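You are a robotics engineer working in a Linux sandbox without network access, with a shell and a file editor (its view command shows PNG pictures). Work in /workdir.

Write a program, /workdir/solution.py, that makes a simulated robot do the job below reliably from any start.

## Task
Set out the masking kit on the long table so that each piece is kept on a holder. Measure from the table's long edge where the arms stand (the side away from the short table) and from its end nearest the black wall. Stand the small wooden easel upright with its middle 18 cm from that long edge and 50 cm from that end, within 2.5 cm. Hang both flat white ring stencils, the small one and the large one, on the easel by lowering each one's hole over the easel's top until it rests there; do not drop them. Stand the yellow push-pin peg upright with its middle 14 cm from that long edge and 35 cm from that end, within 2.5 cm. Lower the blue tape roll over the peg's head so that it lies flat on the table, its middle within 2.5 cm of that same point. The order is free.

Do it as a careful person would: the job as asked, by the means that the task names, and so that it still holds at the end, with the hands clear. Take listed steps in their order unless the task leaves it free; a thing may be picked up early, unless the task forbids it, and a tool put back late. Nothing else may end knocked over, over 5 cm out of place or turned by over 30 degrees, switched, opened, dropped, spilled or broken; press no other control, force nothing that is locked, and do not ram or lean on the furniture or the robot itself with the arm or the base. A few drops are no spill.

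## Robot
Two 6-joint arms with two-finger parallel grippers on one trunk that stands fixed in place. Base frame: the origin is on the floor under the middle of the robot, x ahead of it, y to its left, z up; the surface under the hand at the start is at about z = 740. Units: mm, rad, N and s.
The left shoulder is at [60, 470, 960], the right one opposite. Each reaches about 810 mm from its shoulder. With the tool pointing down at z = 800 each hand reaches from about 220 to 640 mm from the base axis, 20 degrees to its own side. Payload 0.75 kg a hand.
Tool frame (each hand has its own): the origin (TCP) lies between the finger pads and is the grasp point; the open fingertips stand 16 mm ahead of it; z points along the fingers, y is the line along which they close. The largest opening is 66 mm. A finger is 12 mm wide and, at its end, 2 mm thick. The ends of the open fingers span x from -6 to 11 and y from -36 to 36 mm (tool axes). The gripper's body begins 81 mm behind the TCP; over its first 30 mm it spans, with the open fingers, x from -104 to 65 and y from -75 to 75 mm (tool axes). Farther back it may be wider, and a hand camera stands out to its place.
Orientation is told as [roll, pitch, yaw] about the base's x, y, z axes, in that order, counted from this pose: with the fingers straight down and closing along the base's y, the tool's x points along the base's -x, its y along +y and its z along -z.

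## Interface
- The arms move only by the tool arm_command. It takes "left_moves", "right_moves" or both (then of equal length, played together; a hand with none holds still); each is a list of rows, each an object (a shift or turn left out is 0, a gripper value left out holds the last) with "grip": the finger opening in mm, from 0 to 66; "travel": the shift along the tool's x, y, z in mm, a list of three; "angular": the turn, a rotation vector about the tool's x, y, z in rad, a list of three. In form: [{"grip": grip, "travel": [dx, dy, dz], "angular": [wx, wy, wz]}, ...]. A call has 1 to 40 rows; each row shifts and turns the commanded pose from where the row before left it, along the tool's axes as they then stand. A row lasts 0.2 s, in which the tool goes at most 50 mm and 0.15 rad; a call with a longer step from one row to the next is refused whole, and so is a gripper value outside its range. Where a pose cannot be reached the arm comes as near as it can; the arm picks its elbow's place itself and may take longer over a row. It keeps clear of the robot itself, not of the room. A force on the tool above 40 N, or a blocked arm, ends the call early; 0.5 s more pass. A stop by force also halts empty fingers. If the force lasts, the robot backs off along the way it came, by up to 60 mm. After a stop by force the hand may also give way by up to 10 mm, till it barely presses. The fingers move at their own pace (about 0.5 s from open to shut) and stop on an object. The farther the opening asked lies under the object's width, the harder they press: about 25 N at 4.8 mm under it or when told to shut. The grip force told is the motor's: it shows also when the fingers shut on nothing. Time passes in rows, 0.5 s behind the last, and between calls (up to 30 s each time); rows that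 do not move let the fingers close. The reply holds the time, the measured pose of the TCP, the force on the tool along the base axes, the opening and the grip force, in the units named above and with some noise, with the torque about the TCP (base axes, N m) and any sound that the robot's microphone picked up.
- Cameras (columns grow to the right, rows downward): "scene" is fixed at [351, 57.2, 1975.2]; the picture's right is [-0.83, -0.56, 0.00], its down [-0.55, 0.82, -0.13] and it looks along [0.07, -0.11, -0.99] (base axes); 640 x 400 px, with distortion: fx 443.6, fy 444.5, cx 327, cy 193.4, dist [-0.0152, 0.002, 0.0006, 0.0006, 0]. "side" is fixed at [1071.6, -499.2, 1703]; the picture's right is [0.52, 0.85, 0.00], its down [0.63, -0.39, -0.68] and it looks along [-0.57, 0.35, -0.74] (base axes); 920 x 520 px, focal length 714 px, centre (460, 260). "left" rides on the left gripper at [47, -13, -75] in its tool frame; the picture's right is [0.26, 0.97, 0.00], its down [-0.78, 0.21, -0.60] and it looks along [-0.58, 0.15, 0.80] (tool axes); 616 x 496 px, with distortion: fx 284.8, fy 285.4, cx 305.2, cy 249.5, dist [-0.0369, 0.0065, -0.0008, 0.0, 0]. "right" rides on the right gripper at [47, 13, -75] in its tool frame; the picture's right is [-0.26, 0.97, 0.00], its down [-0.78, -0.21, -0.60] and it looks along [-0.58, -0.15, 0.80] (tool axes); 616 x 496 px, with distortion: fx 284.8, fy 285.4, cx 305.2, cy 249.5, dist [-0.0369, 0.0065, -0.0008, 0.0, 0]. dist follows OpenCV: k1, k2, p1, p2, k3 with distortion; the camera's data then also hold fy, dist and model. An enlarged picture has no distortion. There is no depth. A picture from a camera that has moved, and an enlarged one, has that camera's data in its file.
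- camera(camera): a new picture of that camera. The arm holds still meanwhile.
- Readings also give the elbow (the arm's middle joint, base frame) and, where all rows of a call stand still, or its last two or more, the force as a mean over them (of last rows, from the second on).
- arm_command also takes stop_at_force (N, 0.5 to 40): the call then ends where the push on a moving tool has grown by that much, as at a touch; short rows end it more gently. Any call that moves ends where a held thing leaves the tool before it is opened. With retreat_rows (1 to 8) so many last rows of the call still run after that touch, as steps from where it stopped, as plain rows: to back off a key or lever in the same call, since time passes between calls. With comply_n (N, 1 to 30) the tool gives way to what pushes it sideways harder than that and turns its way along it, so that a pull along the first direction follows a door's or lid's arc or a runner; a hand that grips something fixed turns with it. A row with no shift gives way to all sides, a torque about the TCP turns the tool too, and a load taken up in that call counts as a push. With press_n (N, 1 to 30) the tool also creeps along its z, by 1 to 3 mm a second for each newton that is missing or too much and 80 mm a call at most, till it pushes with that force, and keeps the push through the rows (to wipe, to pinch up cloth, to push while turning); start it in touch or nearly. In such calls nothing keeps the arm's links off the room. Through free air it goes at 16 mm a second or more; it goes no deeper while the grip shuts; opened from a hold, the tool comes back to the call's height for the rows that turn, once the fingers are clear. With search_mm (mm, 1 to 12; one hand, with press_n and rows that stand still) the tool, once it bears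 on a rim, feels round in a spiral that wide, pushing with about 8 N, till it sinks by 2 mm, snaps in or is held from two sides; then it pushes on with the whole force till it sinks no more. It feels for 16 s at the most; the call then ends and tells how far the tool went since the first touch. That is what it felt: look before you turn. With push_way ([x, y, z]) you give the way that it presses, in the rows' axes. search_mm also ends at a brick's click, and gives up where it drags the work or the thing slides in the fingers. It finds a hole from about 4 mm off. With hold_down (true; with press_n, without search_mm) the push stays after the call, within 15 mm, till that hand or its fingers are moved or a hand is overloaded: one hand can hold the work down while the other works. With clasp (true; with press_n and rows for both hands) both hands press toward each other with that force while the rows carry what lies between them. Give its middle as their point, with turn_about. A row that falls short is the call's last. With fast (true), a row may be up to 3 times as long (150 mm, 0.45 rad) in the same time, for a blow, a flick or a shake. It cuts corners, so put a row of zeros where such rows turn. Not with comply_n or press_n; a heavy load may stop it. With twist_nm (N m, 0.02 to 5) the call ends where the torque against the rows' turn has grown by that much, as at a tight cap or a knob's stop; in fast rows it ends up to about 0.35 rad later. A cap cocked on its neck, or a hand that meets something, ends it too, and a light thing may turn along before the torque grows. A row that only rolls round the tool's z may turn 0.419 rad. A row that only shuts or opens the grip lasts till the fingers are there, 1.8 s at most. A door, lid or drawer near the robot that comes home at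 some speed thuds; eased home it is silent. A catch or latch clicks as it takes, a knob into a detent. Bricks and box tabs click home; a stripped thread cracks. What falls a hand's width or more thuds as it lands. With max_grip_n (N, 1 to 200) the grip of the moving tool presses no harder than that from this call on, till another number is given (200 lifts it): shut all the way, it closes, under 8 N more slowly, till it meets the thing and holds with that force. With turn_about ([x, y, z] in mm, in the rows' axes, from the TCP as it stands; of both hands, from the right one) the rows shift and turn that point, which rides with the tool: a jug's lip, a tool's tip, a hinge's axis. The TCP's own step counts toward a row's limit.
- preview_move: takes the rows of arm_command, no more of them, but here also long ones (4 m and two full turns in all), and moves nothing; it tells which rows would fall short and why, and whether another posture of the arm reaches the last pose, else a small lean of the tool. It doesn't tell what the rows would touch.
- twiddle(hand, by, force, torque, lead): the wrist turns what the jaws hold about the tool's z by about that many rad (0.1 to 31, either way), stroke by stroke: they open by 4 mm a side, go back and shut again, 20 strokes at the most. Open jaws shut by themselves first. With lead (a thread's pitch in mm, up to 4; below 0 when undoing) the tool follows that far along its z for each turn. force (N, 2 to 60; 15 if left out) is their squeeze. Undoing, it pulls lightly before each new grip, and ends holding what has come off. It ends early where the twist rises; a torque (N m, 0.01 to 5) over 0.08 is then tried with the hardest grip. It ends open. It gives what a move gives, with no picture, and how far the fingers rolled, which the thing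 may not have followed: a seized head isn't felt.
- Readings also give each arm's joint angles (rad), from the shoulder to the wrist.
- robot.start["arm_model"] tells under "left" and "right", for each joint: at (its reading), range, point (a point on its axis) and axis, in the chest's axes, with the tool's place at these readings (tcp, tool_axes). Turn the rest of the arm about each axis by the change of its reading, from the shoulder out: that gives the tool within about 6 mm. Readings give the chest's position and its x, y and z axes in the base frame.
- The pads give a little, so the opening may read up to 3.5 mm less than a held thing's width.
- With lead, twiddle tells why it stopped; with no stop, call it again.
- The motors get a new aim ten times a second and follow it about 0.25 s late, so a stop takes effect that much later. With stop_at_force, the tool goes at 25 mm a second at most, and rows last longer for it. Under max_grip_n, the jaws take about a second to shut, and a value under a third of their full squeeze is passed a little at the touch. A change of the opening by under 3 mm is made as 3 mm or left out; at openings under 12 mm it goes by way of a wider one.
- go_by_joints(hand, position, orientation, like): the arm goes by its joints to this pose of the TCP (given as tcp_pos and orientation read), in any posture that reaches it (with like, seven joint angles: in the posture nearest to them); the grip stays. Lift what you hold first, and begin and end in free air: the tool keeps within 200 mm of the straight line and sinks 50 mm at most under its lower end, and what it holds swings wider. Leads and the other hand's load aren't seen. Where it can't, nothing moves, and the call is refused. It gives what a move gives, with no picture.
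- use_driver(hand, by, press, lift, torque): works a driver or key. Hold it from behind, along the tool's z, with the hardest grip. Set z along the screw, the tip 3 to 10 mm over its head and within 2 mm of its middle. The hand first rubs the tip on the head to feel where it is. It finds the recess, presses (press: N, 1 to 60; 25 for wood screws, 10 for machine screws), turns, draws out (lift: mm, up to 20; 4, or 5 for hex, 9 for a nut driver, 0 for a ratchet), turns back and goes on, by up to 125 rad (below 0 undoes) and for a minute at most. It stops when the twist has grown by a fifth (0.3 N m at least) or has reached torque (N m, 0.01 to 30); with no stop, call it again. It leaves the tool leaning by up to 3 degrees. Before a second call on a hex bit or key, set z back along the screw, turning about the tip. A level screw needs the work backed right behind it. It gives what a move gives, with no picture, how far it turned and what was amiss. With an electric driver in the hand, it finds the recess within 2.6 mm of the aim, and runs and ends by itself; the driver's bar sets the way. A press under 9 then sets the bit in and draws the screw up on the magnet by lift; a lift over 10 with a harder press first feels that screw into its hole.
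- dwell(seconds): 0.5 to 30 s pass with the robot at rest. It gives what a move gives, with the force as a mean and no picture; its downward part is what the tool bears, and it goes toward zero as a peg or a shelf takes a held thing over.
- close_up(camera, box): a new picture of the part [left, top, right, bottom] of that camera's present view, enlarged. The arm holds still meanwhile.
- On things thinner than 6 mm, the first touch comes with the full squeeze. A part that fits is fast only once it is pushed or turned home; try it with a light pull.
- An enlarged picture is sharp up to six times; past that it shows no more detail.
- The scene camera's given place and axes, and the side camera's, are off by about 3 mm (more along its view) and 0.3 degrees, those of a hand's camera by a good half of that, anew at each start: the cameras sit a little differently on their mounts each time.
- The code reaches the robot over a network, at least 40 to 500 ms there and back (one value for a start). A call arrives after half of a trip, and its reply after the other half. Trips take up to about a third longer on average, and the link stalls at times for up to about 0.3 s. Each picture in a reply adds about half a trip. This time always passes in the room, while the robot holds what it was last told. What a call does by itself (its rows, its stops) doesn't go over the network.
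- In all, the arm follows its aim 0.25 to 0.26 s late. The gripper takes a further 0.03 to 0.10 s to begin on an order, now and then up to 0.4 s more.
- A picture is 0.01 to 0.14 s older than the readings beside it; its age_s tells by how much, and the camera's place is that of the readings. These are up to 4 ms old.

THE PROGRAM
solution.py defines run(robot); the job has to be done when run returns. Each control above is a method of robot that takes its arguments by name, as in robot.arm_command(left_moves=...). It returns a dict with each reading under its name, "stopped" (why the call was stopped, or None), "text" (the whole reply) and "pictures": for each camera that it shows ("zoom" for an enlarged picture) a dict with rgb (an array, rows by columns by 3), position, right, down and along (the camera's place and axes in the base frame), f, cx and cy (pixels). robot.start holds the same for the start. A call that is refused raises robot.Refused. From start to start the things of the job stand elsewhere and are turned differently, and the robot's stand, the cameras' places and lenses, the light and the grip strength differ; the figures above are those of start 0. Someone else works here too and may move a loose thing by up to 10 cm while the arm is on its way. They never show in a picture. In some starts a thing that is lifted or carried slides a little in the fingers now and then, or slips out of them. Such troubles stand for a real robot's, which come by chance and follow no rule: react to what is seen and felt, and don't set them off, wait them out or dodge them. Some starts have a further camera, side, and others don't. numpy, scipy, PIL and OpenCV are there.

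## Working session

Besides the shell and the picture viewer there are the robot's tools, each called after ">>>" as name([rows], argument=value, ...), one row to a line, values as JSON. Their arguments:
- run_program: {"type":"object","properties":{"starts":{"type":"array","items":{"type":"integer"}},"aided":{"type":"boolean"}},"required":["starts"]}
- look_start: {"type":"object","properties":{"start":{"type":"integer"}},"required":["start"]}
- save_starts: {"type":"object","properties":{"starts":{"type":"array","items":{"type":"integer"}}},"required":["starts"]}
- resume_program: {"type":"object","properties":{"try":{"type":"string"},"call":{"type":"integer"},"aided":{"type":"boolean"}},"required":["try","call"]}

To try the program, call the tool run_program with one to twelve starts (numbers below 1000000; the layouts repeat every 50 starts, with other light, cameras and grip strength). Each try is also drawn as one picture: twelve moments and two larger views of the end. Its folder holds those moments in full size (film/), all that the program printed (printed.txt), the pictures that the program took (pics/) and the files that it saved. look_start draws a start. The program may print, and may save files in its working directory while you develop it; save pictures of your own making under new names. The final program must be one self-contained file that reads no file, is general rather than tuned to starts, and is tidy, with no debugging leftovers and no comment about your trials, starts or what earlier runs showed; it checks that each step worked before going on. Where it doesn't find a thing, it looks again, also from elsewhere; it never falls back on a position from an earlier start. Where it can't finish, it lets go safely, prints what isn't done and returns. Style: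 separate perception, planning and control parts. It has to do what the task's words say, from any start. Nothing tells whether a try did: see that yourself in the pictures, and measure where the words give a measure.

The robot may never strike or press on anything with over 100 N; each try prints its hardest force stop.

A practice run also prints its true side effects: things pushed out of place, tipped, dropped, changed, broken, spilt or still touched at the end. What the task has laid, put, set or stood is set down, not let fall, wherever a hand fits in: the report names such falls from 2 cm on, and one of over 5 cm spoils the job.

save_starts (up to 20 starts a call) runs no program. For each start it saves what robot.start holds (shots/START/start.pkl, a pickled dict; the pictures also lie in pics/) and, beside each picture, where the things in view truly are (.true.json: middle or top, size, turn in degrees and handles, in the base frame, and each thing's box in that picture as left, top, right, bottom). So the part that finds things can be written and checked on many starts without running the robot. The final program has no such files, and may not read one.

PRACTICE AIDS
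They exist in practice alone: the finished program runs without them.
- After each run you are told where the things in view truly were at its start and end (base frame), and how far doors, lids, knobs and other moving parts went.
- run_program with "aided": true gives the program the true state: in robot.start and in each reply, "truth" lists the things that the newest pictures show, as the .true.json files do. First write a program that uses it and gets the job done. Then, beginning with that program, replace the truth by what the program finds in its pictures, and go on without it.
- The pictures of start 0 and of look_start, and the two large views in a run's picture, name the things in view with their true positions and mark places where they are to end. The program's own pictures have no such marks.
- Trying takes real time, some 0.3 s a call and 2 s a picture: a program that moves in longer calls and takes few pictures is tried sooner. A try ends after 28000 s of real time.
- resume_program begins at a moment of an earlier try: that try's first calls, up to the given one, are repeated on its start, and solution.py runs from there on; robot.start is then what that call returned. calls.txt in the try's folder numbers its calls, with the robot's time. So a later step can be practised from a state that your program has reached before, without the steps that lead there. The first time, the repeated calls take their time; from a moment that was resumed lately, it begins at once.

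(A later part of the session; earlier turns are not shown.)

```bash
cd /workdir; cat src/10_basics.py src/15_models.py src/20_view.py
```

```text
"""Sets out the masking kit: easel and peg on their marks, rings on the easel, tape round the peg.

All places are told in the frame of a flat map of the table that the scene camera gives at the
beginning. Each arm learns where its hand truly is in that frame by matching the pictures of its
own camera with the map. Units: mm, rad, N, s.
"""
import collections
import contextlib
import copy
import dataclasses
import functools
import itertools

import cv2
import numpy as np
from scipy.optimize import least_squares
from scipy.spatial import ConvexHull, KDTree
from scipy.spatial.transform import Rotation

TABLE_Z = 740.0
UP = np.array([0.0, 0.0, 1.0])
HANDS = ("left", "right")


class Setback(Exception):
    """A step did not work out; the job looks afresh and tries again."""


# ======================================================================================
# Geometry
# ======================================================================================

def pose(rotation=np.eye(3), place=(0, 0, 0)):
    """4x4 poses from rotations and places; leading axes are broadcast."""
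    rotation, place = np.asarray(rotation, float), np.asarray(place, float)
    out = np.zeros(np.broadcast_shapes(rotation.shape[:-2], place.shape[:-1]) + (4, 4))
    out[..., :3, :3], out[..., :3, 3], out[..., 3, 3] = rotation, place, 1
    return out


def shift(x=0.0, y=0.0, z=0.0):
    return pose(place=(x, y, z))


def about(axis, angle):
    """Rotation matrices about the x (0), y (1) or z (2) axis."""
    angle = np.asarray(angle, float)
    i, j = (axis + 1) % 3, (axis + 2) % 3
    out = np.zeros(angle.shape + (3, 3))
    out[..., axis, axis] = 1
    out[..., i, i] = out[..., j, j] = np.cos(angle)
    out[..., j, i], out[..., i, j] = np.sin(angle), -np.sin(angle)
    return out


def inverse(frame):
    back = np.swapaxes(frame[..., :3, :3], -1, -2)
    return pose(back, -(back @ frame[..., :3, 3:])[..., 0])


def carry(frame, points):
    """Points (n, 3) given in a frame, or in each of several, told in the frame's parent."""
    return points @ np.swapaxes(frame[..., :3, :3], -1, -2) + frame[..., None, :3, 3]


def twist(six):
    """The pose for a rotation vector followed by a place."""
    return pose(cv2.Rodrigues(np.array(six[:3], float))[0], six[3:])


def turn_between(a, b):
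    """The rotation vector, in a's axes, that turns pose a into pose b."""
    return Rotation.from_matrix(a[:3, :3].T @ b[:3, :3]).as_rotvec()


def distance(a, b):
    return float(np.linalg.norm(a[:3, 3] - b[:3, 3]))


def apart(a, b):
    """The distance of two poses as seen from above."""
    return float(np.linalg.norm(a[:2, 3] - b[:2, 3]))


def tilt_of(frame):
    return float(np.arccos(np.clip(frame[2, 2], -1, 1)))


def heading(frame):
    return np.arctan2(frame[..., 1, 0] - frame[..., 0, 1], frame[..., 0, 0] + frame[..., 1, 1])


def on_table(x, y, yaw=0.0):
    return pose(about(2, yaw), np.stack(np.broadcast_arrays(x, y, TABLE_Z), -1))


def raised(frame, height):
    return pose(place=np.multiply.outer(height, UP)) @ frame


def levelled(frame):
    return on_table(*frame[:2, 3], heading(frame))


def unit(vectors):
    return vectors / np.maximum(np.linalg.norm(vectors, axis=-1, keepdims=True), 1e-9)


def circle(count):
    angle = np.arange(count) * 2 * np.pi / count
    return np.stack([np.cos(angle), np.sin(angle), 0 * angle], -1)


def box_corners(xs, ys, zs):
    return np.array(list(itertools.product(xs, ys, zs)), float)


def line_of_poses(a, b, step=10.0):
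    """Poses from a (left out) to b on a straight line, about `step` mm apart."""
    turn = turn_between(a, b)
    count = int(max(distance(a, b), 200 * np.linalg.norm(turn)) / step) + 1
    part = np.arange(1, count + 1)[:, None] / count
    return pose(a[:3, :3] @ Rotation.from_rotvec(part * turn).as_matrix(),
                a[:3, 3] + part * (b[:3, 3] - a[:3, 3]))


def path_through(poses, step=10.0):
    legs = [line_of_poses(a, b, step) for a, b in zip(poses, poses[1:])]
    return np.concatenate([poses[0][None]] + legs)


def tool_reading(reply, hand):
    turn = Rotation.from_euler("xyz", reply[hand + "_orientation"]).as_matrix()
    return pose(turn @ about(1, np.pi), reply[hand + "_tcp_pos"])


class Kinematics:
    """One arm with a ball wrist. `base`, `offsets` and `mount` hold what calibration finds:
    the robot's pose in the map, the joints' zero errors and the hand camera's mounting error."""

    JOINTS = [0, 1, 3, 4, 5, 6]

    def __init__(self, start, hand):
        model = start["arm_model"][hand]
        at, self.limits, points, axes = (np.array(model[key], float)[self.JOINTS]
                                         for key in ("at", "range", "point", "axis"))
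        frame, straight = shift(*start["chest position"]), []
        for angle, point, axis in zip(at, points, unit(axes)):
            straight.append(carry(frame, point[None])[0])
            frame = frame @ shift(*point) @ twist([*(-angle * axis), 0, 0, 0]) @ shift(*-point)
        side = np.sign(axes[0, 2])
        self.signs = np.array([side, 1, 1, side, 1, side])
        self.shoulder = straight[1]
        upper = straight[2] - straight[1]
        self.upper, self.crook = np.hypot(upper[0], upper[2]), np.arctan2(upper[0], upper[2])
        self.fore = np.linalg.norm(straight[4] - straight[2])
        self.hand = np.linalg.norm(np.array(model["tcp"]) - points[4])
        self.base, self.offsets, self.mount = np.eye(4), np.zeros(6), np.eye(4)
        self.seat = inverse(tool_reading(start, hand)) @ View(start["pictures"][hand]).place

    def nominal(self, joints):
        """The tool's pose as the robot itself reckons it."""
        a = np.moveaxis(joints * self.signs, -1, 0)
        first, second = a[1] + self.crook, a[1] + a[2]
        out = self.upper * np.sin(first) + self.fore * np.sin(second)
        up = self.upper * np.cos(first) + self.fore * np.cos(second)
        wrist = self.shoulder + np.stack([out * np.cos(a[0]), out * np.sin(a[0]), up], -1)
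        turn = about(2, a[0]) @ about(1, second) @ about(2, a[3]) @ about(1, a[4]) @ about(2, a[5])
        return pose(turn, wrist + self.hand * turn[..., 2])

    def tool(self, joints):
        """The tool's true pose in the map."""
        return self.base @ self.nominal(joints + self.offsets)

    def camera(self, joints):
        """The hand camera's true pose in the map."""
        return self.tool(joints) @ self.mount @ self.seat

    def joints(self, tool):
        """The joint readings at which the tool truly has a pose."""
        return self.solve(inverse(self.base) @ tool) - self.offsets

    def solve(self, tool):
        """The joints for a pose as the robot reckons it, elbow up; NaN beyond reach."""
        wrist = tool[..., :3, 3] - self.hand * tool[..., :3, 2] - self.shoulder
        waist = np.arctan2(wrist[..., 1], wrist[..., 0])
        out = np.hypot(wrist[..., 0], wrist[..., 1])
        cosine = ((out ** 2 + wrist[..., 2] ** 2 - self.upper ** 2 - self.fore ** 2)
                  / (2 * self.upper * self.fore))
        bend = np.arccos(np.where(np.abs(cosine) < 1, cosine, np.nan))
        first = np.arctan2(out, wrist[..., 2]) - np.arctan2(
            self.fore * np.sin(bend), self.upper + self.fore * np.cos(bend))
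        rest = about(1, -first - bend) @ about(2, -waist) @ tool[..., :3, :3]
        angles = np.stack([waist, first - self.crook, bend + self.crook,
                           np.arctan2(rest[..., 1, 2], rest[..., 0, 2]),
                           np.arccos(np.clip(rest[..., 2, 2], -1, 1)),
                           np.arctan2(rest[..., 2, 1], -rest[..., 2, 0])], -1)
        return angles * self.signs

    def slack(self, joints):
        """How far (rad) a posture is from joint limits, a straight wrist and a stretched elbow;
        near the last, the joints' friction reads as a large force on the tool."""
        room = np.minimum(joints - self.limits[:, 0], self.limits[:, 1] - joints).min(-1)
        room = np.minimum.reduce([room, 0.55 * (joints[..., 2] - self.crook - 0.45),
                                  joints[..., 4] - 0.15, 1.9 - np.abs(joints[..., 3])])
        return np.nan_to_num(room, nan=-1.0)

    @staticmethod
    def swung_up(joints, angles):
        """Postures with the whole arm swung up from the shoulder by each of the angles."""
        return joints[..., None, :] - np.outer(angles, np.eye(6)[1])

    def pointing(self, place, lean=0.0, roll=0.0):
        """A tool pose at a place, its fingers leaning away from the shoulder."""
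        bearing = np.arctan2(place[1] - self.shoulder[1], place[0] - self.shoulder[0])
        return pose(about(2, bearing) @ about(1, np.pi - lean) @ about(2, roll), place)


# ======================================================================================
# Models of the kit and of the gripper
# ======================================================================================

class Shape:
    """A thing's build in its own frame (origin under its middle, z up): outline samples for
    the cameras, and convex pieces filled with balls (x, y, z, radius)."""

    def __init__(self, name, colour, contrast, is_round):
        self.name, self.colour, self.contrast, self.is_round = name, colour, contrast, is_round
        self.far, self.near, self.tangent, self.outward = np.zeros((4, 0, 3))
        self.girth, self.balls, self.pieces = np.zeros(0), np.zeros((0, 4)), []

    def add_samples(self, far, near, tangent, outward, girth):
        far, near, tangent, outward = np.broadcast_arrays(far, near, tangent, outward)
        self.far, self.near = np.vstack([self.far, far]), np.vstack([self.near, near])
        self.tangent = np.vstack([self.tangent, tangent])
        self.outward = np.vstack([self.outward, outward])
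        self.girth = np.r_[self.girth, np.full(len(far), girth)]

    def add_flanks(self, a, b, radius, count):
        """The two sides of a cylinder between two points."""
        points = np.linspace(a, b, count + 2)[1:-1]
        for side in (1, -1):
            self.add_samples(points, points, side * unit(np.subtract(b, a)), np.zeros(3), radius)

    def add_rod(self, a, b, radius, count):
        self.add_flanks(a, b, radius, count)
        along = unit(np.subtract(b, a))
        out = unit(np.cross(along, circle(8)))
        self.add_samples(b + radius * out, b + radius * out, np.cross(along, out), out, 0)
        self.add_piece(np.linspace(a, b - along * 2, 48), radius)

    def add_rim(self, far, near, count, hole=False):
        """A round edge: (radius, height) of the circle that makes the outline on the side
        away from the camera, and of the one that does on the side towards it."""
        out = circle(count)
        self.add_samples(out * far[0] + UP * far[1], out * near[0] + UP * near[1],
                         np.cross(UP, out), -out if hole else out, 0)

    def add_board(self, low, high):
        corners = np.array([[low[0], low[1], 0], [high[0], low[1], 0],
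                            [high[0], high[1], 0], [low[0], high[1], 0]], float)
        for a, b in zip(corners, np.roll(corners, -1, 0)):
            points = np.linspace(a, b, int(np.linalg.norm(b - a) / 8) + 2)[1:-1]
            self.add_samples(points + UP * high[2], points + UP * low[2], unit(b - a),
                             np.cross(unit(b - a), UP), 0)
        spans = (np.linspace(a + 2.5, b - 2.5, n) for a, b, n in zip(low, high, (17, 5, 1)))
        self.add_piece(box_corners(*spans), 2.5)

    def add_band(self, radii, heights, radius):
        """A flat ring's body, sector by sector."""
        spokes = circle(24)
        for pair in zip(spokes, np.roll(spokes, 1, 0)):
            self.add_piece([spoke * r + UP * z for spoke in pair for r in radii for z in heights],
                           radius)

    def add_piece(self, centres, radius):
        self.pieces.append((np.array(centres, float), radius))
        balls = np.c_[centres, np.full(len(centres), radius)]
        self.balls = np.unique(np.vstack([self.balls, balls]), axis=0)

    @property
    def radius(self):
        return (np.hypot(*self.balls.T[:2]) + self.balls[:, 3]).max()

    @property
    def height(self):
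        return (self.balls[:, 2] + self.balls[:, 3]).max()

    def balls_at(self, frame):
        return np.c_[carry(frame, self.balls[:, :3]), self.balls[:, 3]]

    def outline(self, frames, eye, some=slice(None)):
        """Outline points and their outward ways as seen from `eye`, in the thing's frame."""
        sight = carry(inverse(frames), eye[None]) - self.far[some]
        girth, outward = self.girth[some, None], self.outward[some]
        facing = (sight * outward).sum(-1, keepdims=True) * sight[..., 2:] > 0
        outward = np.where(girth > 0, unit(np.cross(self.tangent[some], sight)), outward)
        return np.where(facing, self.near[some], self.far[some]) + girth * outward, outward

    def covers(self, frame, eye, points):
        """Whether points of the thing's frame are in line with its own body, seen from `eye`."""
        eye = carry(inverse(frame), eye[None])
        spans = np.linalg.norm(np.cross(unit(points - eye)[:, None], self.balls[:, :3] - eye), axis=-1)
        return (spans < self.balls[:, 3] + 0.8).any(1)


LEGS = np.array([[[40.5, -37.5, 1], [8, -2, 140]], [[-40.5, -37.5, 1], [-8, -2, 140]],
                 [[0, 48.8, 1], [0, 0, 135]]])
LEG_RADIUS = 3.3
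LEDGE = np.array([[-50, -52, 30.5], [50, -28, 35.5]])
RING_WALL, RING_THICKNESS = 20.0, 4.0
TAPE_BORE, TAPE_RADIUS, TAPE_HEIGHT = 32.0, 45.0, 24.0


def make_easel():
    easel = Shape("easel", "warm", 0.2, False)
    for foot, top in LEGS:
        easel.add_rod(foot, top, LEG_RADIUS, 14)
    easel.add_board(*LEDGE)
    return easel


def make_ring(name, bore):
    ring = Shape(name, "bright", 0.035, True)
    ring.bore = bore
    ring.add_rim((bore + RING_WALL - 0.4, 3.2), (bore + RING_WALL - 0.4, 2.3), 48)
    ring.add_rim((bore, 3.8), (bore, 3.5), 48, hole=True)
    ring.add_band((bore + 2, bore + RING_WALL - 2), [2], 2)
    return ring


def make_peg():
    peg = Shape("peg", "yellow", 0.2, True)
    peg.add_rim((10.7, 29.5), (11.6, 0), 32)
    for low, high, radius, count in ((0, 3, 11.8, 2), (9, 21, 6.4, 5), (27, 30, 10.8, 2)):
        peg.add_flanks(low * UP, high * UP, radius, count)
    peg.add_piece(np.vstack([circle(8) * 8 + UP * height for height in (4, 26)]), 4)
    return peg


def make_tape():
    tape = Shape("tape roll", "blue", 0.2, True)
    tape.add_rim((TAPE_RADIUS, 22.4), (TAPE_RADIUS, 0), 48)
    tape.add_rim((TAPE_BORE + 4, 23.4), (TAPE_BORE + 4, 23.4), 48, hole=True)
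    tape.add_band([38.5], (6.5, 17.5), 6.5)
    return tape


EASEL, PEG, TAPE = make_easel(), make_peg(), make_tape()
LARGE_RING, SMALL_RING = make_ring("large ring", 45.0), make_ring("small ring", 30.0)
RINGS = (LARGE_RING, SMALL_RING)
KIT = (EASEL, PEG, TAPE) + RINGS

# Where things are to stand: (from the long edge, from the end).
EASEL_MARK, PEG_MARK = (180.0, 500.0), (140.0, 350.0)

FULL_OPENING = 66.0
FINGERTIP, FINGERTIP_WIDTH = np.array([3.3, 0, 16.0]), 9.5
# Cuts across a finger: (z, least x, most x, thickness).
FINGER_CUTS = ((16, -2, 8.5, 2.5), (0, -6, 14, 9), (-20, -13, 20, 19), (-40, -22, 27, 28),
               (-54, -26, 29, 30), (-76, -19, 21, 30))
# The slab that the arms are mounted on, in the robot's frame.
STAND = box_corners((-200, 188), (-620, 620), (800, 862))


def finger_corners(opening):
    """Corner points of the two fingers, in tool axes."""
    finger = np.vstack([box_corners((left, right), (opening / 2, opening / 2 + thickness), [z])
                        for z, left, right, thickness in FINGER_CUTS])
    return [finger, finger * [1, -1, 1]]


@functools.cache
def gripper_corners(opening):
    """Convex parts of the gripper: fingers, rail, bracket, hand camera and wrist."""
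    rail = np.vstack([box_corners((-19, 22), (-77, 77), (-102, -74)),
                      box_corners((-36, 33), (-40, 40), (-104, -96))])
    bracket = np.vstack([box_corners([x], (-22, 22), [z]) for x, z in (
        (-100, -94), (-111, -112), (-111, -123), (-73, -139), (-25, -135), (-25, -85))])
    return finger_corners(opening) + [rail, bracket, box_corners((20, 66), (-35, 35), (-94, -70)),
                                      box_corners((-32, 32), (-32, 32), (-235, -100))]


# ======================================================================================
# Perception: pictures, the table and the hands' true poses
# ======================================================================================

class View:
    """A picture with its camera; `place` is the camera's pose in the map."""

    def __init__(self, picture):
        self.rgb = np.asarray(picture["rgb"], np.float32)
        self.focal = np.array([picture["f"], picture.get("fy", picture["f"])])
        self.centre = np.array([picture["cx"], picture["cy"]]) - 0.5
        self.dist = np.array(picture.get("dist", np.zeros(5)), float)
        axes = np.array([picture["right"], picture["down"], picture["along"]]).T
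        self.place = pose(Rotation.from_matrix(axes).as_matrix(), picture["position"])
        self.clear = np.pad(np.ones(np.subtract(self.rgb.shape[:2], 4), np.float32), 2)
        self.channels = {}

    @property
    def eye(self):
        return self.place[:3, 3]

    def project(self, points):
        local = (points - self.eye) @ self.place[:3, :3]
        x, y = np.moveaxis(local[..., :2] / np.maximum(local[..., 2:], 1.0), -1, 0)
        k1, k2, p1, p2, _ = self.dist
        r2 = np.minimum(x * x + y * y, 4)
        stretch = 1 + r2 * (k1 + r2 * k2)
        u = x * stretch + 2 * p1 * x * y + p2 * (r2 + 2 * x * x)
        v = y * stretch + 2 * p2 * x * y + p1 * (r2 + 2 * y * y)
        return np.clip(np.stack([u, v], -1) * self.focal + self.centre, -3000, 3000)

    def pixel_size(self, points):
        """How many mm a pixel covers at these points."""
        return np.maximum((points - self.eye) @ self.place[:3, 2], 1.0) / self.focal[0]

    def hide(self, points, margin):
        """Marks the part of the picture that a convex body covers, and `margin` mm around it."""
        hull = cv2.convexHull(self.project(points).round().astype(np.int32))
        width = 2 * margin / max(np.median(self.pixel_size(points)), 0.2)
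        cv2.fillConvexPoly(self.clear, hull, 0)
        cv2.polylines(self.clear, [hull], True, 0, int(width) + 1)

    def without(self, things):
        """The same view with the given things (shape: pose) hidden."""
        view = copy.copy(self)
        view.clear = self.clear.copy()
        for shape, frame in things.items():
            for centres, radius in shape.pieces:
                view.hide(carry(frame, centres), radius + 1.5)
        return view

    def channel(self, colour):
        """A log picture in which things of that colour stand out, whatever the exposure."""
        if colour not in self.channels:
            r, g, b = np.moveaxis(np.log(cv2.GaussianBlur(self.rgb, (0, 0), 0.7) + 12), -1, 0)
            self.channels[colour] = {
                "bright": (r + g + b) / 3, "warm": np.minimum(r - b, 0.9), "blue": b - r,
                "yellow": np.clip(np.minimum(r, g) - b, 0.4, 1.0)}[colour]
        return self.channels[colour]


def sample(image, pixels, outside=0.0):
    """Interpolated values of an image at pixel places (n, m, 2)."""
    pixels = np.asarray(pixels, np.float32)
    return cv2.remap(image, pixels[..., 0], pixels[..., 1], cv2.INTER_LINEAR, borderValue=outside)


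def masked_blur(image, mask, sigma):
    weight = cv2.GaussianBlur(mask, (0, 0), sigma)
    return cv2.GaussianBlur(image * mask, (0, 0), sigma) / np.maximum(weight, 1e-3)


def peak_offset(before, at, after):
    """Where the parabola through three values has its top, counted from the middle one."""
    return np.clip(0.5 * (after - before) / np.maximum(2 * at - before - after, 1e-9), -0.5, 0.5)


class TableMap:
    """The table top's brightness and fine pattern, seen from straight above."""

    CELL, PATCH = 1.5, 14
    AREA = ((120, 960), (-680, 680))
    RIM = 4.0   # along the long edge, the table's dark top shows this far beyond its paper cover

    def __init__(self, views):
        x, y = np.meshgrid(*(np.arange(*span, self.CELL) for span in self.AREA), indexing="ij")
        self.points = np.stack([x, y, np.full_like(x, TABLE_Z)], -1)
        *layers, seen = map(np.array, zip(*map(self.flatten, views)))
        weights = np.array([np.minimum(cv2.distanceTransform(part, cv2.DIST_L1, 3), 20)
                            for part in seen.astype(np.uint8)])
        self.grey, self.pattern = (layers * weights).sum(1) / np.maximum(weights.sum(0), 1e-3)
        self.seen = seen.any(0)

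    def flatten(self, view):
        """A view's brightness and pattern on the table's plane, and where they can be trusted."""
        pixels = view.project(self.points)
        drop = view.eye[2] - TABLE_Z
        seen = ((sample(view.clear, pixels) > 0.99)
                & (np.linalg.norm(self.points - view.eye, axis=-1) < 3 * drop))
        grey, mask = sample(view.channel("bright"), pixels), seen.astype(np.float32)
        return grey, (masked_blur(grey, mask, 0.9) - masked_blur(grey, mask, 6)) * mask, seen

    def match(self, view, reach):
        """Rays of a view (camera axes) and the map points that they show, looked for within
        `reach` mm of where the view's place puts them."""
        _, pattern, seen = self.flatten(view)
        half, far = self.PATCH, self.PATCH + int(reach / self.CELL)
        whole = cv2.blur((seen & self.seen).astype(np.float32), (2 * half + 1,) * 2) > 0.95
        detail = cv2.cornerMinEigenVal(pattern, 2 * half - 7, 3) * whole
        detail[:far], detail[-far - 1:], detail[:, :far], detail[:, -far - 1:] = 0, 0, 0, 0
        corners = (detail == cv2.dilate(detail, np.ones((13, 13)))) & (detail > 2e-6)
        assumed, found = [], []
        for i, j in np.argwhere(corners)[np.argsort(-detail[corners])[:150]]:
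            fit = cv2.matchTemplate(self.pattern[i - far:i + far + 1, j - far:j + far + 1],
                                    pattern[i - half:i + half + 1, j - half:j + half + 1],
                                    cv2.TM_CCOEFF_NORMED)
            a, b = np.unravel_index(fit.argmax(), fit.shape)
            if fit[a, b] > 0.6 and 0 < min(a, b) and max(a, b) < len(fit) - 1:
                moved = np.array([a + peak_offset(*fit[a - 1:a + 2, b]),
                                  b + peak_offset(*fit[a, b - 1:b + 2])]) - (far - half)
                assumed.append(self.points[i, j])
                found.append(self.points[i, j, :2] + self.CELL * moved)
        if len(found) >= 12:
            assumed, found = np.array(assumed), np.array(found)
            _, agree = cv2.findHomography(assumed[:, :2].copy(), found, cv2.RANSAC,
                                          1.5 + reach / 25)
            if agree is not None and agree.sum() >= 12:
                agree = agree.ravel() > 0
                return (assumed[agree] - view.eye) @ view.place[:3, :3], found[agree]
        return None

    def darkest(self, views):
        """Each cell as dark as any view shows it; NaN where none does. Beyond the table's edges
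        some view meets the black wall or the robot's stand, so the top stands out brightly."""
        darkest = np.where(self.seen, self.grey, np.nan)
        for grey, _, seen in map(self.flatten, views):
            grey -= np.median((grey - self.grey)[seen & self.seen])
            darkest = np.fmin(darkest, np.where(seen, grey, np.nan))
        return darkest

    def find_corner(self, views):
        """The table's corner as a frame: x runs away from the long edge, y away from the end."""
        darkest = self.darkest(views)

        def strongest_rise(axis, yaw, along):
            """Over the straight lines across an axis: the most rise in brightness, and where."""
            across = np.arange(*self.AREA[axis], 1.0)
            spots = np.zeros((len(across), len(along), 3))
            spots[..., axis], spots[..., 1 - axis] = across[:, None], along
            cells = (spots @ about(2, yaw).T - self.points[0, 0]) / self.CELL
            grey = sample(darkest, cells[..., 1::-1], np.nan)
            rise = np.nan_to_num(1 - np.exp(grey[:-6] - grey[6:])).clip(-0.5, 1).mean(1)
            return rise.max(), across[3:-3][rise.argmax()], yaw

        front, edge, yaw = max(strongest_rise(0, yaw, np.arange(-400, 400, 4.0))
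                               for yaw in np.arange(-0.12, 0.12, 0.002))
        side, end, _ = strongest_rise(1, yaw, np.arange(edge + 20, edge + 400, 2.0))
        if min(front, side) < 0.25:
            raise Setback("an edge of the table is not to be seen")
        return on_table(0, 0, yaw) @ shift(edge - self.RIM, end)


def landing_errors(place, rays, spots):
    """How far rays from a camera meet the table from the spots where they should."""
    ways = rays @ place[:3, :3].T
    return (place[:2, 3] + ways[:, :2] * (TABLE_Z - place[2, 3]) / ways[:, 2:] - spots).ravel()


def register(table_map, view):
    """Corrects a hand view's place by the table's pattern; gives the last matches, or None."""
    for reach in (60, 12, 5):
        matches = table_map.match(view, reach)
        if matches is None:
            return None
        fit = least_squares(lambda x: landing_errors(view.place @ twist(x), *matches),
                            np.zeros(6), loss="soft_l1", f_scale=0.5, x_scale=[0.01] * 3 + [1] * 3)
        view.place = view.place @ twist(fit.x)
    return matches if len(matches[0]) >= 20 else None


def calibrate(arms, sightings):
    """Fits the robot's pose in the map, the joints' zero errors and the cameras' mounts to
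    sightings (arm, joint readings, matches). Gives each sighting's median error in mm."""
    each = [0.05] * 6 + [0.003] * 3 + [1.8] * 3
    spread = np.array([0.006] * 3 + [10, 10, 4] + each * len(arms))

    def errors(x):
        values = x * spread
        base = on_table(500, 0) @ twist(values[:6]) @ inverse(on_table(500, 0))
        for arm, own in zip(arms, values[6:].reshape(len(arms), -1)):
            arm.kin.base, arm.kin.offsets, arm.kin.mount = base, own[:6], twist(own[6:])
        return [landing_errors(arm.kin.camera(joints), *matches)
                for arm, joints, matches in sightings]

    def residuals(x):
        return np.concatenate([x] + [np.arcsinh(e) * np.sqrt(24 / len(e)) for e in errors(x)])

    fit = least_squares(residuals, np.zeros(len(spread)))
    return [float(np.median(np.abs(e))) for e in errors(fit.x)]
```

```bash
cd /workdir; cat src/30_things.py src/35_cameras.py
```

```text
# ======================================================================================
# Perception: the things
# ======================================================================================

@dataclasses.dataclass
class Sighting:
    frame: np.ndarray   # the thing's pose
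    support: float      # share of its visible outline that the pictures bear out
    visible: float      # share of its outline that is in view


class Freedom:
    """How a fit may move a thing about a pivot, as three turns (rad) and three shifts (mm):
    the usual `spread` of each, and the `steps` of each that a first, coarse search tries."""

    def __init__(self, spread, steps):
        self.spread = np.array(spread)
        self.trials = np.array([twist(six) for six in itertools.product(*steps)])


SHIFTS, TURNS, NONE = np.arange(-12, 13, 3.0), np.arange(-0.3, 0.31, 0.1), [0.0]
STANDING = Freedom((0.01, 0.01, 0.5, 30, 30, 1.5), (NONE, NONE, TURNS[1:-1], SHIFTS, SHIFTS, NONE))
HANGING = Freedom((0.3, 0.3, 0.3, 10, 10, 10), (NONE, NONE, NONE, SHIFTS, SHIFTS, NONE))
GRIPPED = Freedom((0.004, 0.004, 0.15, 4, 4, 1), (NONE, NONE, TURNS, SHIFTS[2:-2], SHIFTS[2:-2], NONE))
SLIDING = Freedom((0.05, 0.3, 0.1, 6, 2, 6), (NONE, TURNS, NONE, SHIFTS, NONE, SHIFTS))
WORK_AREA = ((170, 820), (-580, 520))


def outline_scores(shape, frames, view, stride=1):
    """For each pose, how well the thing's colour ends at its outline (0 to 1)."""
    scores = []
    for some in np.array_split(frames, len(frames) // 500 + 1):
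        points, outward = shape.outline(some, view.eye, slice(None, None, stride))
        inner, outer = (view.project(carry(some, points + step * outward)) for step in (-3.2, 3.2))
        image = view.channel(shape.colour)
        clear = sample(view.clear, inner) * sample(view.clear, outer)
        rise = np.clip((sample(image, inner) - sample(image, outer)) / shape.contrast / 2, -1, 1)
        scores.append((rise * clear).sum(1) / np.maximum(clear.sum(1), 0.5 * clear.shape[1]))
    return np.concatenate(scores)


def find_edges(shape, frame, view, reach):
    """Looks across the outline for the thing's true edge, up to `reach` mm away. Gives the
    points in the thing's frame, their normals and edge pixels, and which are found and visible."""
    points, outward = shape.outline(frame, view.eye)
    world = carry(frame, points)
    pixels, size = view.project(world), view.pixel_size(world)
    normal = unit(view.project(carry(frame, points + shape.tangent)) - pixels)[:, ::-1] * [1, -1]
    normal *= np.sign(((view.project(carry(frame, points + outward)) - pixels) * normal)
                      .sum(-1, keepdims=True))
    pace = np.maximum(0.5, 0.35 / size)
    half = int(np.median(np.maximum(reach / size, 2) / pace)) + 4
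    steps = np.arange(-half, half + 1)
    line = pixels[:, None] + (pace[:, None] * steps)[..., None] * normal[:, None]
    values, clear = sample(view.channel(shape.colour), line), sample(view.clear, line) > 0.99
    fall = (values[:, :-6] + values[:, 1:-5] + values[:, 2:-4]
            - values[:, 4:-2] - values[:, 5:-1] - values[:, 6:]) / 3
    fall *= clear[:, :-6] & clear[:, 6:]
    crest = (fall[:, 1:-1] >= fall[:, :-2]) & (fall[:, 1:-1] >= fall[:, 2:])
    merit = np.minimum(fall[:, 1:-1], 4 * shape.contrast) * (1 - 0.6 * np.abs(steps[4:-4]) / half)
    best, rows = (merit * crest).argmax(1) + 1, np.arange(len(points))
    offset = steps[3:-3][best] + peak_offset(*(fall[rows, best + k] for k in (-1, 0, 1)))
    visible = clear[:, half - 3] & clear[:, half + 3]
    if shape in (EASEL, PEG):
        visible &= ~shape.covers(frame, view.eye, points + 2.5 * outward)
    found = visible & crest[rows, best - 1] & (fall[rows, best] > 0.6 * shape.contrast)
    return points, normal, pixels + (offset * pace)[:, None] * normal, found, visible


def edge_misses(frame, view, points, normal, edge):
    """How far outline points lie from their edges: in mm, or in pixels where those are coarse."""
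    world = carry(frame, points)
    size = view.pixel_size(world)
    return ((view.project(world) - edge) * normal).sum(-1) * size / np.maximum(size, 0.7)


def fit_pose(shape, guess, view, freedom=STANDING, pivot=None):
    """Moves a guessed pose until the thing's outline lies on its edges in the picture."""
    pivot = pose(place=guess[:3, 3]) if pivot is None else pivot

    def moved(change):
        frame = pivot @ change @ inverse(pivot) @ guess
        if shape.is_round:
            return frame @ pose(about(2, -heading(inverse(guess) @ frame)))
        return frame

    trials = moved(freedom.trials)
    stray = np.linalg.norm(carry(trials - guess, shape.far), axis=-1).mean(-1)
    coarse = freedom.trials[(outline_scores(shape, trials, view) - 0.006 * stray).argmax()]
    change = np.r_[turn_between(np.eye(4), coarse), coarse[:3, 3]] / freedom.spread
    for reach in (7, 5, 3, 2):
        *parts, found, _ = find_edges(shape, moved(twist(change * freedom.spread)), view, reach)

        def residuals(x, edges=tuple(part[found] for part in parts), scale=reach / 3):
            off = edge_misses(moved(twist(x * freedom.spread)), view, *edges)
            return np.r_[0.5 * np.sign(off) * scale * np.sqrt(np.log1p((off / scale) ** 2)), x]

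        change = least_squares(residuals, change, max_nfev=12).x
    frame = moved(twist(change * freedom.spread))
    *parts, found, visible = find_edges(shape, frame, view, 2)
    borne = found & (np.abs(edge_misses(frame, view, *parts)) < 1.6)
    return Sighting(frame, borne.sum() / max(visible.sum(), 1), visible.mean())


def fit_held(shape, guess, view, tool):
    """A held thing's pose. The closing fingers shift and turn it only as it stands on the
    table; that it has slid or swung between the pads takes clear evidence. A ring is too thin
    to slide far without falling out."""
    pads = tool @ shift(3, 0, 8)
    gripped = fit_pose(shape, guess, view, GRIPPED, pose(guess[:3, :3], pads[:3, 3]))
    if gripped.support > 0.8 or shape in RINGS:
        return gripped
    slid = fit_pose(shape, guess, view, SLIDING, pads)
    return slid if slid.support > gripped.support + 0.2 else gripped


def search_table(shape, view, count=3):
    """The likeliest poses of a thing that stands on the table."""
    pitch = 4.0
    x, y = np.meshgrid(*(np.arange(*span, pitch) for span in WORK_AREA), indexing="ij")
    worth = np.ones(x.shape, bool)
    if shape is EASEL:
        pixels = view.project(np.stack([x, y, np.full_like(x, TABLE_Z + LEDGE[1, 2])], -1))
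        tint = cv2.blur(sample(view.channel(shape.colour), pixels), (3, 3))
        patches = cv2.morphologyEx(tint, cv2.MORPH_TOPHAT, np.ones((13, 13)))
        strong = (patches > shape.contrast) & (sample(view.clear, pixels) > 0.99)
        disc = cv2.getStructuringElement(cv2.MORPH_ELLIPSE, (int(2 * shape.radius / pitch) | 1,) * 2)
        worth = cv2.dilate(strong.astype(np.uint8), disc) > 0
    yaws = [0.0] if shape.is_round else np.arange(0, 2 * np.pi, np.pi / 18)
    frames = np.concatenate([on_table(x[worth], y[worth], yaw) for yaw in yaws])
    if not len(frames):
        return []
    frames = frames[np.argsort(-outline_scores(shape, frames, view, 5))[:3000]]
    scores, best = outline_scores(shape, frames, view), []
    while len(best) < count and scores.max() > 0.15:
        best.append(frames[scores.argmax()])
        alike = ((np.linalg.norm(frames[:, :3, 3] - best[-1][:3, 3], axis=1) < 15)
                 & (frames[:, :3, 0] @ best[-1][:3, 0] > 0.8))
        scores[alike] = 0
    return best


class Cameras:
    """Takes pictures and hides the robot's own body in them."""

    def __init__(self, robot, arms):
        self.robot, self.arms = robot, arms
        self.lens = View(robot.start["pictures"]["scene"])
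        self.size = np.array(self.lens.rgb.shape[1::-1])

    def masked(self, picture):
        view = View(picture)
        view.hide(carry(self.arms[0].kin.base, STAND), 3)
        for arm in self.arms:
            for part in arm.body():
                view.hide(part, 4)
        return view

    def overview(self):
        return self.masked(self.robot.camera(camera="scene")["pictures"]["scene"])

    def enlarged(self, middle, part):
        """That part of the scene camera's view around a pixel, kept within the view."""
        box = self.size * np.clip(part, 1 / 6, 1)
        corner = np.clip(middle - box / 2, 0, self.size - box)
        reply = self.robot.close_up(camera="scene",
                                    box=np.r_[corner, corner + box].astype(int).tolist())
        return self.masked(reply["pictures"]["zoom"])

    def quarters(self):
        return [self.enlarged(self.size * corner, 0.54)
                for corner in itertools.product((0, 1), repeat=2)]

    def close_view(self, shape, frame):
        middle = frame[:3, 3] + frame[:3, 2] * shape.height / 3
        span = 2 * (shape.radius + 35) / self.lens.pixel_size(middle)
        return self.enlarged(self.lens.project(middle), span / self.size[1])

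    def hand_view(self, arm):
        """The picture of an arm's camera; its `joints` are the arm's at that moment."""
        view = View(self.robot.camera(camera=arm.hand)["pictures"][arm.hand])
        view.joints = arm.kin.solve(view.place @ inverse(arm.kin.seat))
        view.place = arm.kin.camera(view.joints)
        for finger in finger_corners(arm.gap):
            view.hide(carry(arm.kin.tool(view.joints), finger), 1.5)
        return view
```

```bash
cd /workdir; cat src/40_planning.py
```

```text
# ======================================================================================
# Planning
# ======================================================================================

CARRY_HEIGHT = 25.0     # things travel this low wherever the way is free
APPROACH = 70.0         # the hand comes and goes this far along its fingers
RELEASE = 9.0           # the fingers open by this much to let go
SPINS = pose(about(2, np.radians(np.arange(0, 360, 15))))


@dataclasses.dataclass(eq=False)
class Hold:
    frame: np.ndarray   # the tool's pose in the thing's frame
    width: float        # what the fingers close on
    opening: float      # their opening on the way there
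    cost: float


@dataclasses.dataclass
class Move:
    """A thing and the poses in which it may be let go."""
    shape: Shape
    goals: np.ndarray
    costs: np.ndarray
    entry: float        # the height above the table from which it is lowered
    base: Shape = None  # the thing that it is lowered over
    is_aside: bool = False


@dataclasses.dataclass
class Plan:
    arm: "Arm"
    hold: Hold
    start: np.ndarray   # the thing's pose, for round things turned to suit the hold


def grasp_pose(point, closing, pointing, pad):
    """The tool pose that has the point `pad` of its own at a point of the thing."""
    turn = np.stack([np.cross(closing, pointing), closing, pointing], -1)
    return pose(turn, point - turn @ pad)


def leaning(closing, degrees):
    """The fingers' direction: as near to straight down as may be, then turned about `closing`."""
    down = unit(closing * closing[2] - UP)
    return np.cos(np.radians(degrees)) * down + np.sin(np.radians(degrees)) * np.cross(closing, down)


def wall_holds(inner, outer, floor, top):
    """Holds across a ring's wall, with the fingers' lowest corner `floor` above its underside."""
    width = outer - inner
    for lean, closing in itertools.product((0, 15, -15, 30, -30), ([1.0, 0, 0], [-1.0, 0, 0])):
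        closing = np.array(closing)
        frame = grasp_pose(np.zeros(3), closing, leaning(closing, lean), np.zeros(3))
        finger = carry(frame, finger_corners(width)[0])
        finger = np.linspace(finger[:8], np.roll(finger[:8], 4, 0), 20).reshape(-1, 3)
        lowest = finger[:, 2].min()
        along = finger[finger[:, 2] - lowest < top - floor, 1]
        frame = shift(inner + width / 2, -(along.min() + along.max()) / 2, floor - lowest) @ frame
        yield Hold(frame, width, width + 22, abs(lean) / 15)


def peg_holds():
    closing = np.array([0, 1.0, 0])
    for lean in (0, 20, -20, 35, -35, 50, -50):
        frame = grasp_pose([0, 0, 28], closing, leaning(closing, lean), [3.5, 0, 0])
        yield Hold(frame, 22, 50, abs(lean) / 28)


def easel_holds():
    """Holds across the top of the front legs, and on a single leg from outside."""
    for lean, closing in itertools.product((0, 20, -20, 40, -40), ([1.0, 0, 0], [-1.0, 0, 0])):
        closing = np.array(closing)
        frame = grasp_pose([0, -2.5, 131], closing, leaning(closing, lean), [3.5, 0, 6])
        yield Hold(frame, 30, 58, abs(lean) / 20)
    for (foot, top), swing, lean, side in itertools.product(
            LEGS, (0, 25, -25), (35, 50, 65), (1, -1)):
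        along = unit(top - foot)
        closing = Rotation.from_rotvec(along * np.radians(swing)).apply(unit(np.cross(along, UP)))
        point = foot + along * (90 - foot[2]) / along[2]
        frame = grasp_pose(point, side * closing, leaning(closing, lean), [3.5, 0, 8])
        yield Hold(frame, 2 * LEG_RADIUS, 24, 1 + abs(lean - 45) / 20 + abs(swing) / 25)


@functools.cache
def holds_for(shape):
    if shape in RINGS:
        holds = wall_holds(shape.bore, shape.bore + RING_WALL, 0, RING_THICKNESS)
    elif shape is TAPE:
        holds = wall_holds(TAPE_BORE, TAPE_RADIUS, 7, TAPE_HEIGHT)
    else:
        holds = peg_holds() if shape is PEG else easel_holds()
    return sorted(holds, key=lambda hold: hold.cost)


@functools.cache
def gripper_planes(opening):
    return [np.unique(ConvexHull(part).equations.round(4), axis=0).astype(np.float32)
            for part in gripper_corners(opening)]


def gripper_gap(tools, opening, balls):
    """For each tool pose, the least room between the gripper and the balls."""
    middles = carry(tools, np.array([[0, 0, -90.0]])).reshape(-1, 3)
    balls = balls[KDTree(middles).query(balls[:, :3])[0] < 190]
    local = carry(inverse(tools), balls[:, :3]).astype(np.float32)
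    gaps = [(local @ planes[:, :3].T + planes[:, 3]).max(-1) - balls[:, 3]
            for planes in gripper_planes(round(opening))]
    return np.min(gaps, axis=(0, -1), initial=40)


def load_gap(frames, load, balls):
    """For each pose of a carried thing, the least room between it and the balls."""
    spans, nearest = KDTree(balls[:, :3]).query(carry(frames, load[:, :3]))
    return (spans - balls[nearest, 3] - load[:, 3]).min(-1)


def height_of(frames, load):
    """How far the lowest point of a thing is above the table."""
    return (carry(frames, load[:, :3])[..., 2] - load[:, 3]).min(-1) - TABLE_Z


def crowding(gap, wanted, least):
    """A cost for having less room than wanted."""
    return np.where(gap > least, 4 * (np.maximum(wanted - gap, 0) / (wanted - least)) ** 2, np.inf)


def withdrawal(tools):
    """The tool poses between a grasp and the free air behind it."""
    return tools[..., None, :, :] @ pose(place=np.outer([0, 15, 40, APPROACH], -UP))


def rides_on_easel(things, shape):
    return (shape in RINGS and shape in things and EASEL in things
            and apart(things[shape], things[EASEL]) < 22 and things[shape][2, 3] > TABLE_Z + 12)


class Planner:
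    """Finds holds, goal poses and routes for one move among the other things."""

    def __init__(self, arms, things, move):
        self.arms, self.move, self.frame = arms, move, things[move.shape]
        carried = [move.shape] + [ring for ring in RINGS
                                  if move.shape is EASEL and rides_on_easel(things, ring)]
        self.load = np.vstack([shape.balls_at(inverse(self.frame) @ things[shape])
                               for shape in carried])
        (_, _, low), (front, side, high) = STAND[0], STAND[-1]
        stand = box_corners([front - 15], np.arange(-side, side, 20), (low + 15, high - 15))
        stand = np.c_[carry(arms[0].kin.base, stand), np.full(len(stand), 15)]
        self.others = np.vstack([stand] + [shape.balls_at(frame) for shape, frame in things.items()
                                           if shape not in carried])

    def hand_costs(self, arm, tools, opening):
        """The cost in reach and room of each run of tool poses (runs, poses, 4, 4). The arm
        swings up from a run's last pose, or down to it."""
        postures = arm.kin.joints(tools)
        swing = arm.kin.tool(arm.kin.swung_up(postures[:, -1], (0.1, 0.2, 0.3)))
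        tools = np.concatenate([tools, swing], 1)
        costs = crowding(arm.kin.slack(postures).min(-1), 0.35, 0.04)
        costs[~(np.abs(np.diff(postures, axis=1)).max((1, 2)) < 1.5)] = np.inf
        free = np.isfinite(costs)
        if free.any():
            body = carry(tools[free], np.vstack(gripper_corners(round(opening))[2:]))
            costs[free] += (crowding(gripper_gap(tools[free], opening, self.others).min(-1), 12, 2)
                            + crowding(body[..., 2].min((1, 2)) - TABLE_Z, 25, 10))
        return costs

    def pick_costs(self, arm, hold, starts):
        tools = starts @ hold.frame
        run = np.concatenate([raised(tools, CARRY_HEIGHT)[:, None], withdrawal(tools)], 1)
        own = gripper_gap(withdrawal(hold.frame), hold.opening, self.load).min()
        return self.hand_costs(arm, run, hold.opening) + crowding(own, 6, 2)

    def put_costs(self, arm, hold):
        goals = self.move.goals
        rise = np.outer(self.move.entry - height_of(goals, self.load), np.linspace(1, 0.1, 7))
        descent = raised(goals[:, None], rise)
        run = np.concatenate([descent @ hold.frame, withdrawal(goals @ hold.frame)], 1)
        return self.move.costs + self.hand_costs(arm, run, hold.width + RELEASE)

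    def route(self, arm, hold, start, goal):
        """The thing's poses from `start` to the point from which it is lowered to `goal`."""
        sideways = unit(np.cross(UP, goal[:3, 3] - start[:3, 3]))
        turn = turn_between(start, goal)
        for level, detour, way in itertools.product(
                (CARRY_HEIGHT, 55, EASEL.height + 30), (0, 60, -60, 130, -130), (0, 1)):
            half = twist([*(turn / 2 - way * np.pi * unit(turn)), 0, 0, 0])
            via = pose((start @ half)[:3, :3], (start + goal)[:3, 3] / 2 + detour * sideways)
            path = path_through([start, via, goal])
            to_go = np.linalg.norm(path[:, :2, 3] - goal[:2, 3], axis=1)
            climb = self.move.entry - 1.5 * np.maximum(to_go - self.move.shape.radius - 40, 0)
            path = raised(path, np.maximum(level, climb) - height_of(path, self.load))
            path = np.concatenate([line_of_poses(start, path[0]), path])
            postures = arm.kin.joints(path @ hold.frame)
            slack = arm.kin.slack(postures)
            if (slack.min() < np.clip(min(slack[0], slack[-1]) - 0.03, 0, 0.12)
                    or np.abs(np.diff(postures, axis=0)).max() > 0.6):
                continue
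            room = np.minimum(load_gap(path, self.load, self.others),
                              gripper_gap(path @ hold.frame, hold.width, self.others))
            if room.min() > min(12, room[0] - 1, room[-1] - 1):
                return path
        return None

    def delivery(self, arm, hold, start):
        """The best goal for a held thing and the route to it."""
        costs = self.put_costs(arm, hold)
        now = arm.kin.joints(start @ hold.frame)
        costs += 0.3 * np.nan_to_num(np.abs(arm.kin.joints(self.move.goals @ hold.frame) - now).max(-1))
        for index in np.argsort(costs)[:6]:
            if np.isfinite(costs[index]):
                path = self.route(arm, hold, start, self.move.goals[index])
                if path is not None:
                    return self.move.goals[index], path
        return None

    def plan(self, failures):
        """The best arm and hold, or None where the move cannot be made now. `failures` counts
        how often each pair of them has gone wrong."""
        clear = load_gap(self.move.goals, self.load, self.others) > (-7 if self.move.base else 15)
        self.move.costs = np.where(clear, self.move.costs, np.inf)
        starts = self.frame @ SPINS if self.move.shape.is_round else self.frame[None]
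        options = []
        for hold, arm in itertools.product(holds_for(self.move.shape), self.arms):
            picks = self.pick_costs(arm, hold, starts)
            if np.isfinite(picks).any():
                puts = self.put_costs(arm, hold)
                end = arm.kin.joints(self.move.goals[puts.argmin()] @ hold.frame)
                travel = np.abs(arm.kin.joints(starts @ hold.frame) - end).max(-1)
                costs = (hold.cost + failures[arm, hold] + picks + puts.min()
                         + 0.3 * np.nan_to_num(travel))
                options += [(costs[i], Plan(arm, hold, starts[i])) for i in np.argsort(costs)[:3]
                            if np.isfinite(costs[i])]
        for _, plan in sorted(options, key=lambda option: option[0])[:12]:
            if self.delivery(plan.arm, plan.hold, raised(plan.start, CARRY_HEIGHT)):
                return plan
        return None


def ring_seats(ring, balls, axis):
    """For each way of turning and tilting a ring, the lowest pose to which it can be lowered
    over the balls around an upright axis."""
    turns = np.concatenate([SPINS[:, :3, :3] @ about(1, np.radians(tilt)) for tilt in (0, 8, 16, 24)])
    centres = axis + box_corners(np.arange(-12, 13, 1.5), np.arange(-12, 13, 1.5), [0])[:, :2]
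    across = balls[:, :2] - centres[:, None]
    seats = []
    for turn in turns:
        slope = across @ turn[:2, 2] / turn[2, 2]
        radial = np.sqrt((across ** 2).sum(-1) + slope ** 2)
        beside = np.maximum(np.abs(radial - ring.bore - RING_WALL / 2) - RING_WALL / 2, 0)
        bulge = np.sqrt(np.maximum(balls[:, 3] ** 2 - beside ** 2, 0))
        heights = np.where(bulge > 0, balls[:, 2] + bulge + slope, TABLE_Z).max(-1)
        best = (heights + 0.1 * np.linalg.norm(centres - axis, axis=1)).argmin()
        seats.append(pose(turn, [*centres[best], heights[best]]))
    return np.array(seats)


def hanging_move(ring, things):
    balls = np.vstack([shape.balls_at(frame) for shape, frame in things.items()
                       if shape is EASEL or (shape is not ring and rides_on_easel(things, shape))])
    seats = ring_seats(ring, balls, things[EASEL][:2, 3])
    settling = seats[:, 2, 3] - seats[:, 2, 3].min()
    costs = np.where(settling < 10, settling / 4 + 3 * np.arccos(seats[:, 2, 2]), np.inf)
    return Move(ring, seats, costs, EASEL.height + 22, EASEL)


def tape_move(things, mark):
    """The roll goes down a little off the peg's axis, which leaves room for the inner finger."""
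    goals = on_table(*things[PEG][:2, 3]) @ SPINS @ shift(5)
    costs = np.linalg.norm(goals[:, :2, 3] - mark[:2, 3], axis=1) / 10
    return Move(TAPE, goals, costs, PEG.height + 18, PEG)


def standing_move(shape, spots):
    goals = (spots[:, None] @ SPINS[::len(spots)]).reshape(-1, 4, 4)
    return Move(shape, goals, np.zeros(len(goals)), CARRY_HEIGHT)


class Agenda:
    """Knows the wanted end state and tells what is still to do."""

    # A thing is put right while that is easy; once something rests on it or round it, it stays.
    BARE_TOLERANCE, TOLERANCE = 12.0, 20.0
    NEEDS = {TAPE: [PEG], LARGE_RING: [EASEL], SMALL_RING: [EASEL, LARGE_RING]}

    def __init__(self, corner):
        self.corner = corner
        self.marks = {EASEL: corner @ shift(*EASEL_MARK), PEG: corner @ shift(*PEG_MARK)}
        self.marks.update({TAPE: self.marks[PEG], LARGE_RING: self.marks[EASEL],
                           SMALL_RING: self.marks[EASEL]})

    def is_done(self, things, shape):
        if shape not in things:
            return False
        if shape in RINGS:
            return rides_on_easel(things, shape)
        frame = things[shape]
        off = apart(frame, self.marks[shape])
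        if shape is TAPE:
            return (off < self.TOLERANCE and PEG in things
                    and apart(frame, things[PEG]) < TAPE_BORE - PEG.radius + 2)
        in_use = any(self.is_done(things, other) for other in self.NEEDS if self.NEEDS[other][0] is shape)
        return tilt_of(frame) < 0.1 and off < (self.TOLERANCE if in_use else self.BARE_TOLERANCE)

    def undone(self, things):
        return [shape for shape in KIT if not self.is_done(things, shape)]

    def move_for(self, things, shape):
        if shape in RINGS:
            return hanging_move(shape, things)
        if shape is TAPE:
            return tape_move(things, self.marks[TAPE])
        return standing_move(shape, self.marks[shape][None])

    def room_at(self, things, shape, places):
        """The room that a thing leaves, at each place, to the other things and their marks."""
        taken = [(frame[:2, 3], other.radius) for other, frame in [*things.items(), *self.marks.items()]
                 if other is not shape]
        return np.min([np.linalg.norm(places - middle, axis=-1) - radius - shape.radius
                       for middle, radius in taken], axis=0)

    def aside_move(self, things, shape):
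        """A move to some open spot, from which the thing is in nobody's way."""
        spots = self.corner @ pose(place=box_corners(
            np.arange(shape.radius + 15, 380, 35), np.arange(shape.radius + 40, 850, 35), [0]))
        places = spots[:, :2, 3]
        ways = [np.linalg.norm(places - frame[:2, 3], axis=1)
                for frame in (things[shape], self.marks[shape])]
        merit = 6 * np.minimum(self.room_at(things, shape, places), 70) - ways[0] - ways[1]
        move = standing_move(shape, spots[np.argsort(-merit)[:12:3]])
        return dataclasses.replace(move, is_aside=True)

    def moves(self, things):
        """The moves whose turn has come, in the order in which to try them."""
        undone = self.undone(things)
        return [self.move_for(things, shape) for shape in undone
                if shape in things and not set(self.NEEDS.get(shape, [])) & set(undone)]

    def aside_moves(self, things):
        """Moves that may clear the way when no other can be made, the most crowded thing first."""
        loose = [shape for shape in self.undone(things) if shape in things]
        if TAPE in things and PEG in loose and TAPE not in loose:
            loose.append(TAPE)
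        loose.sort(key=lambda shape: self.room_at(things, shape, things[shape][:2, 3]))
        return [self.aside_move(things, shape) for shape in loose]
```

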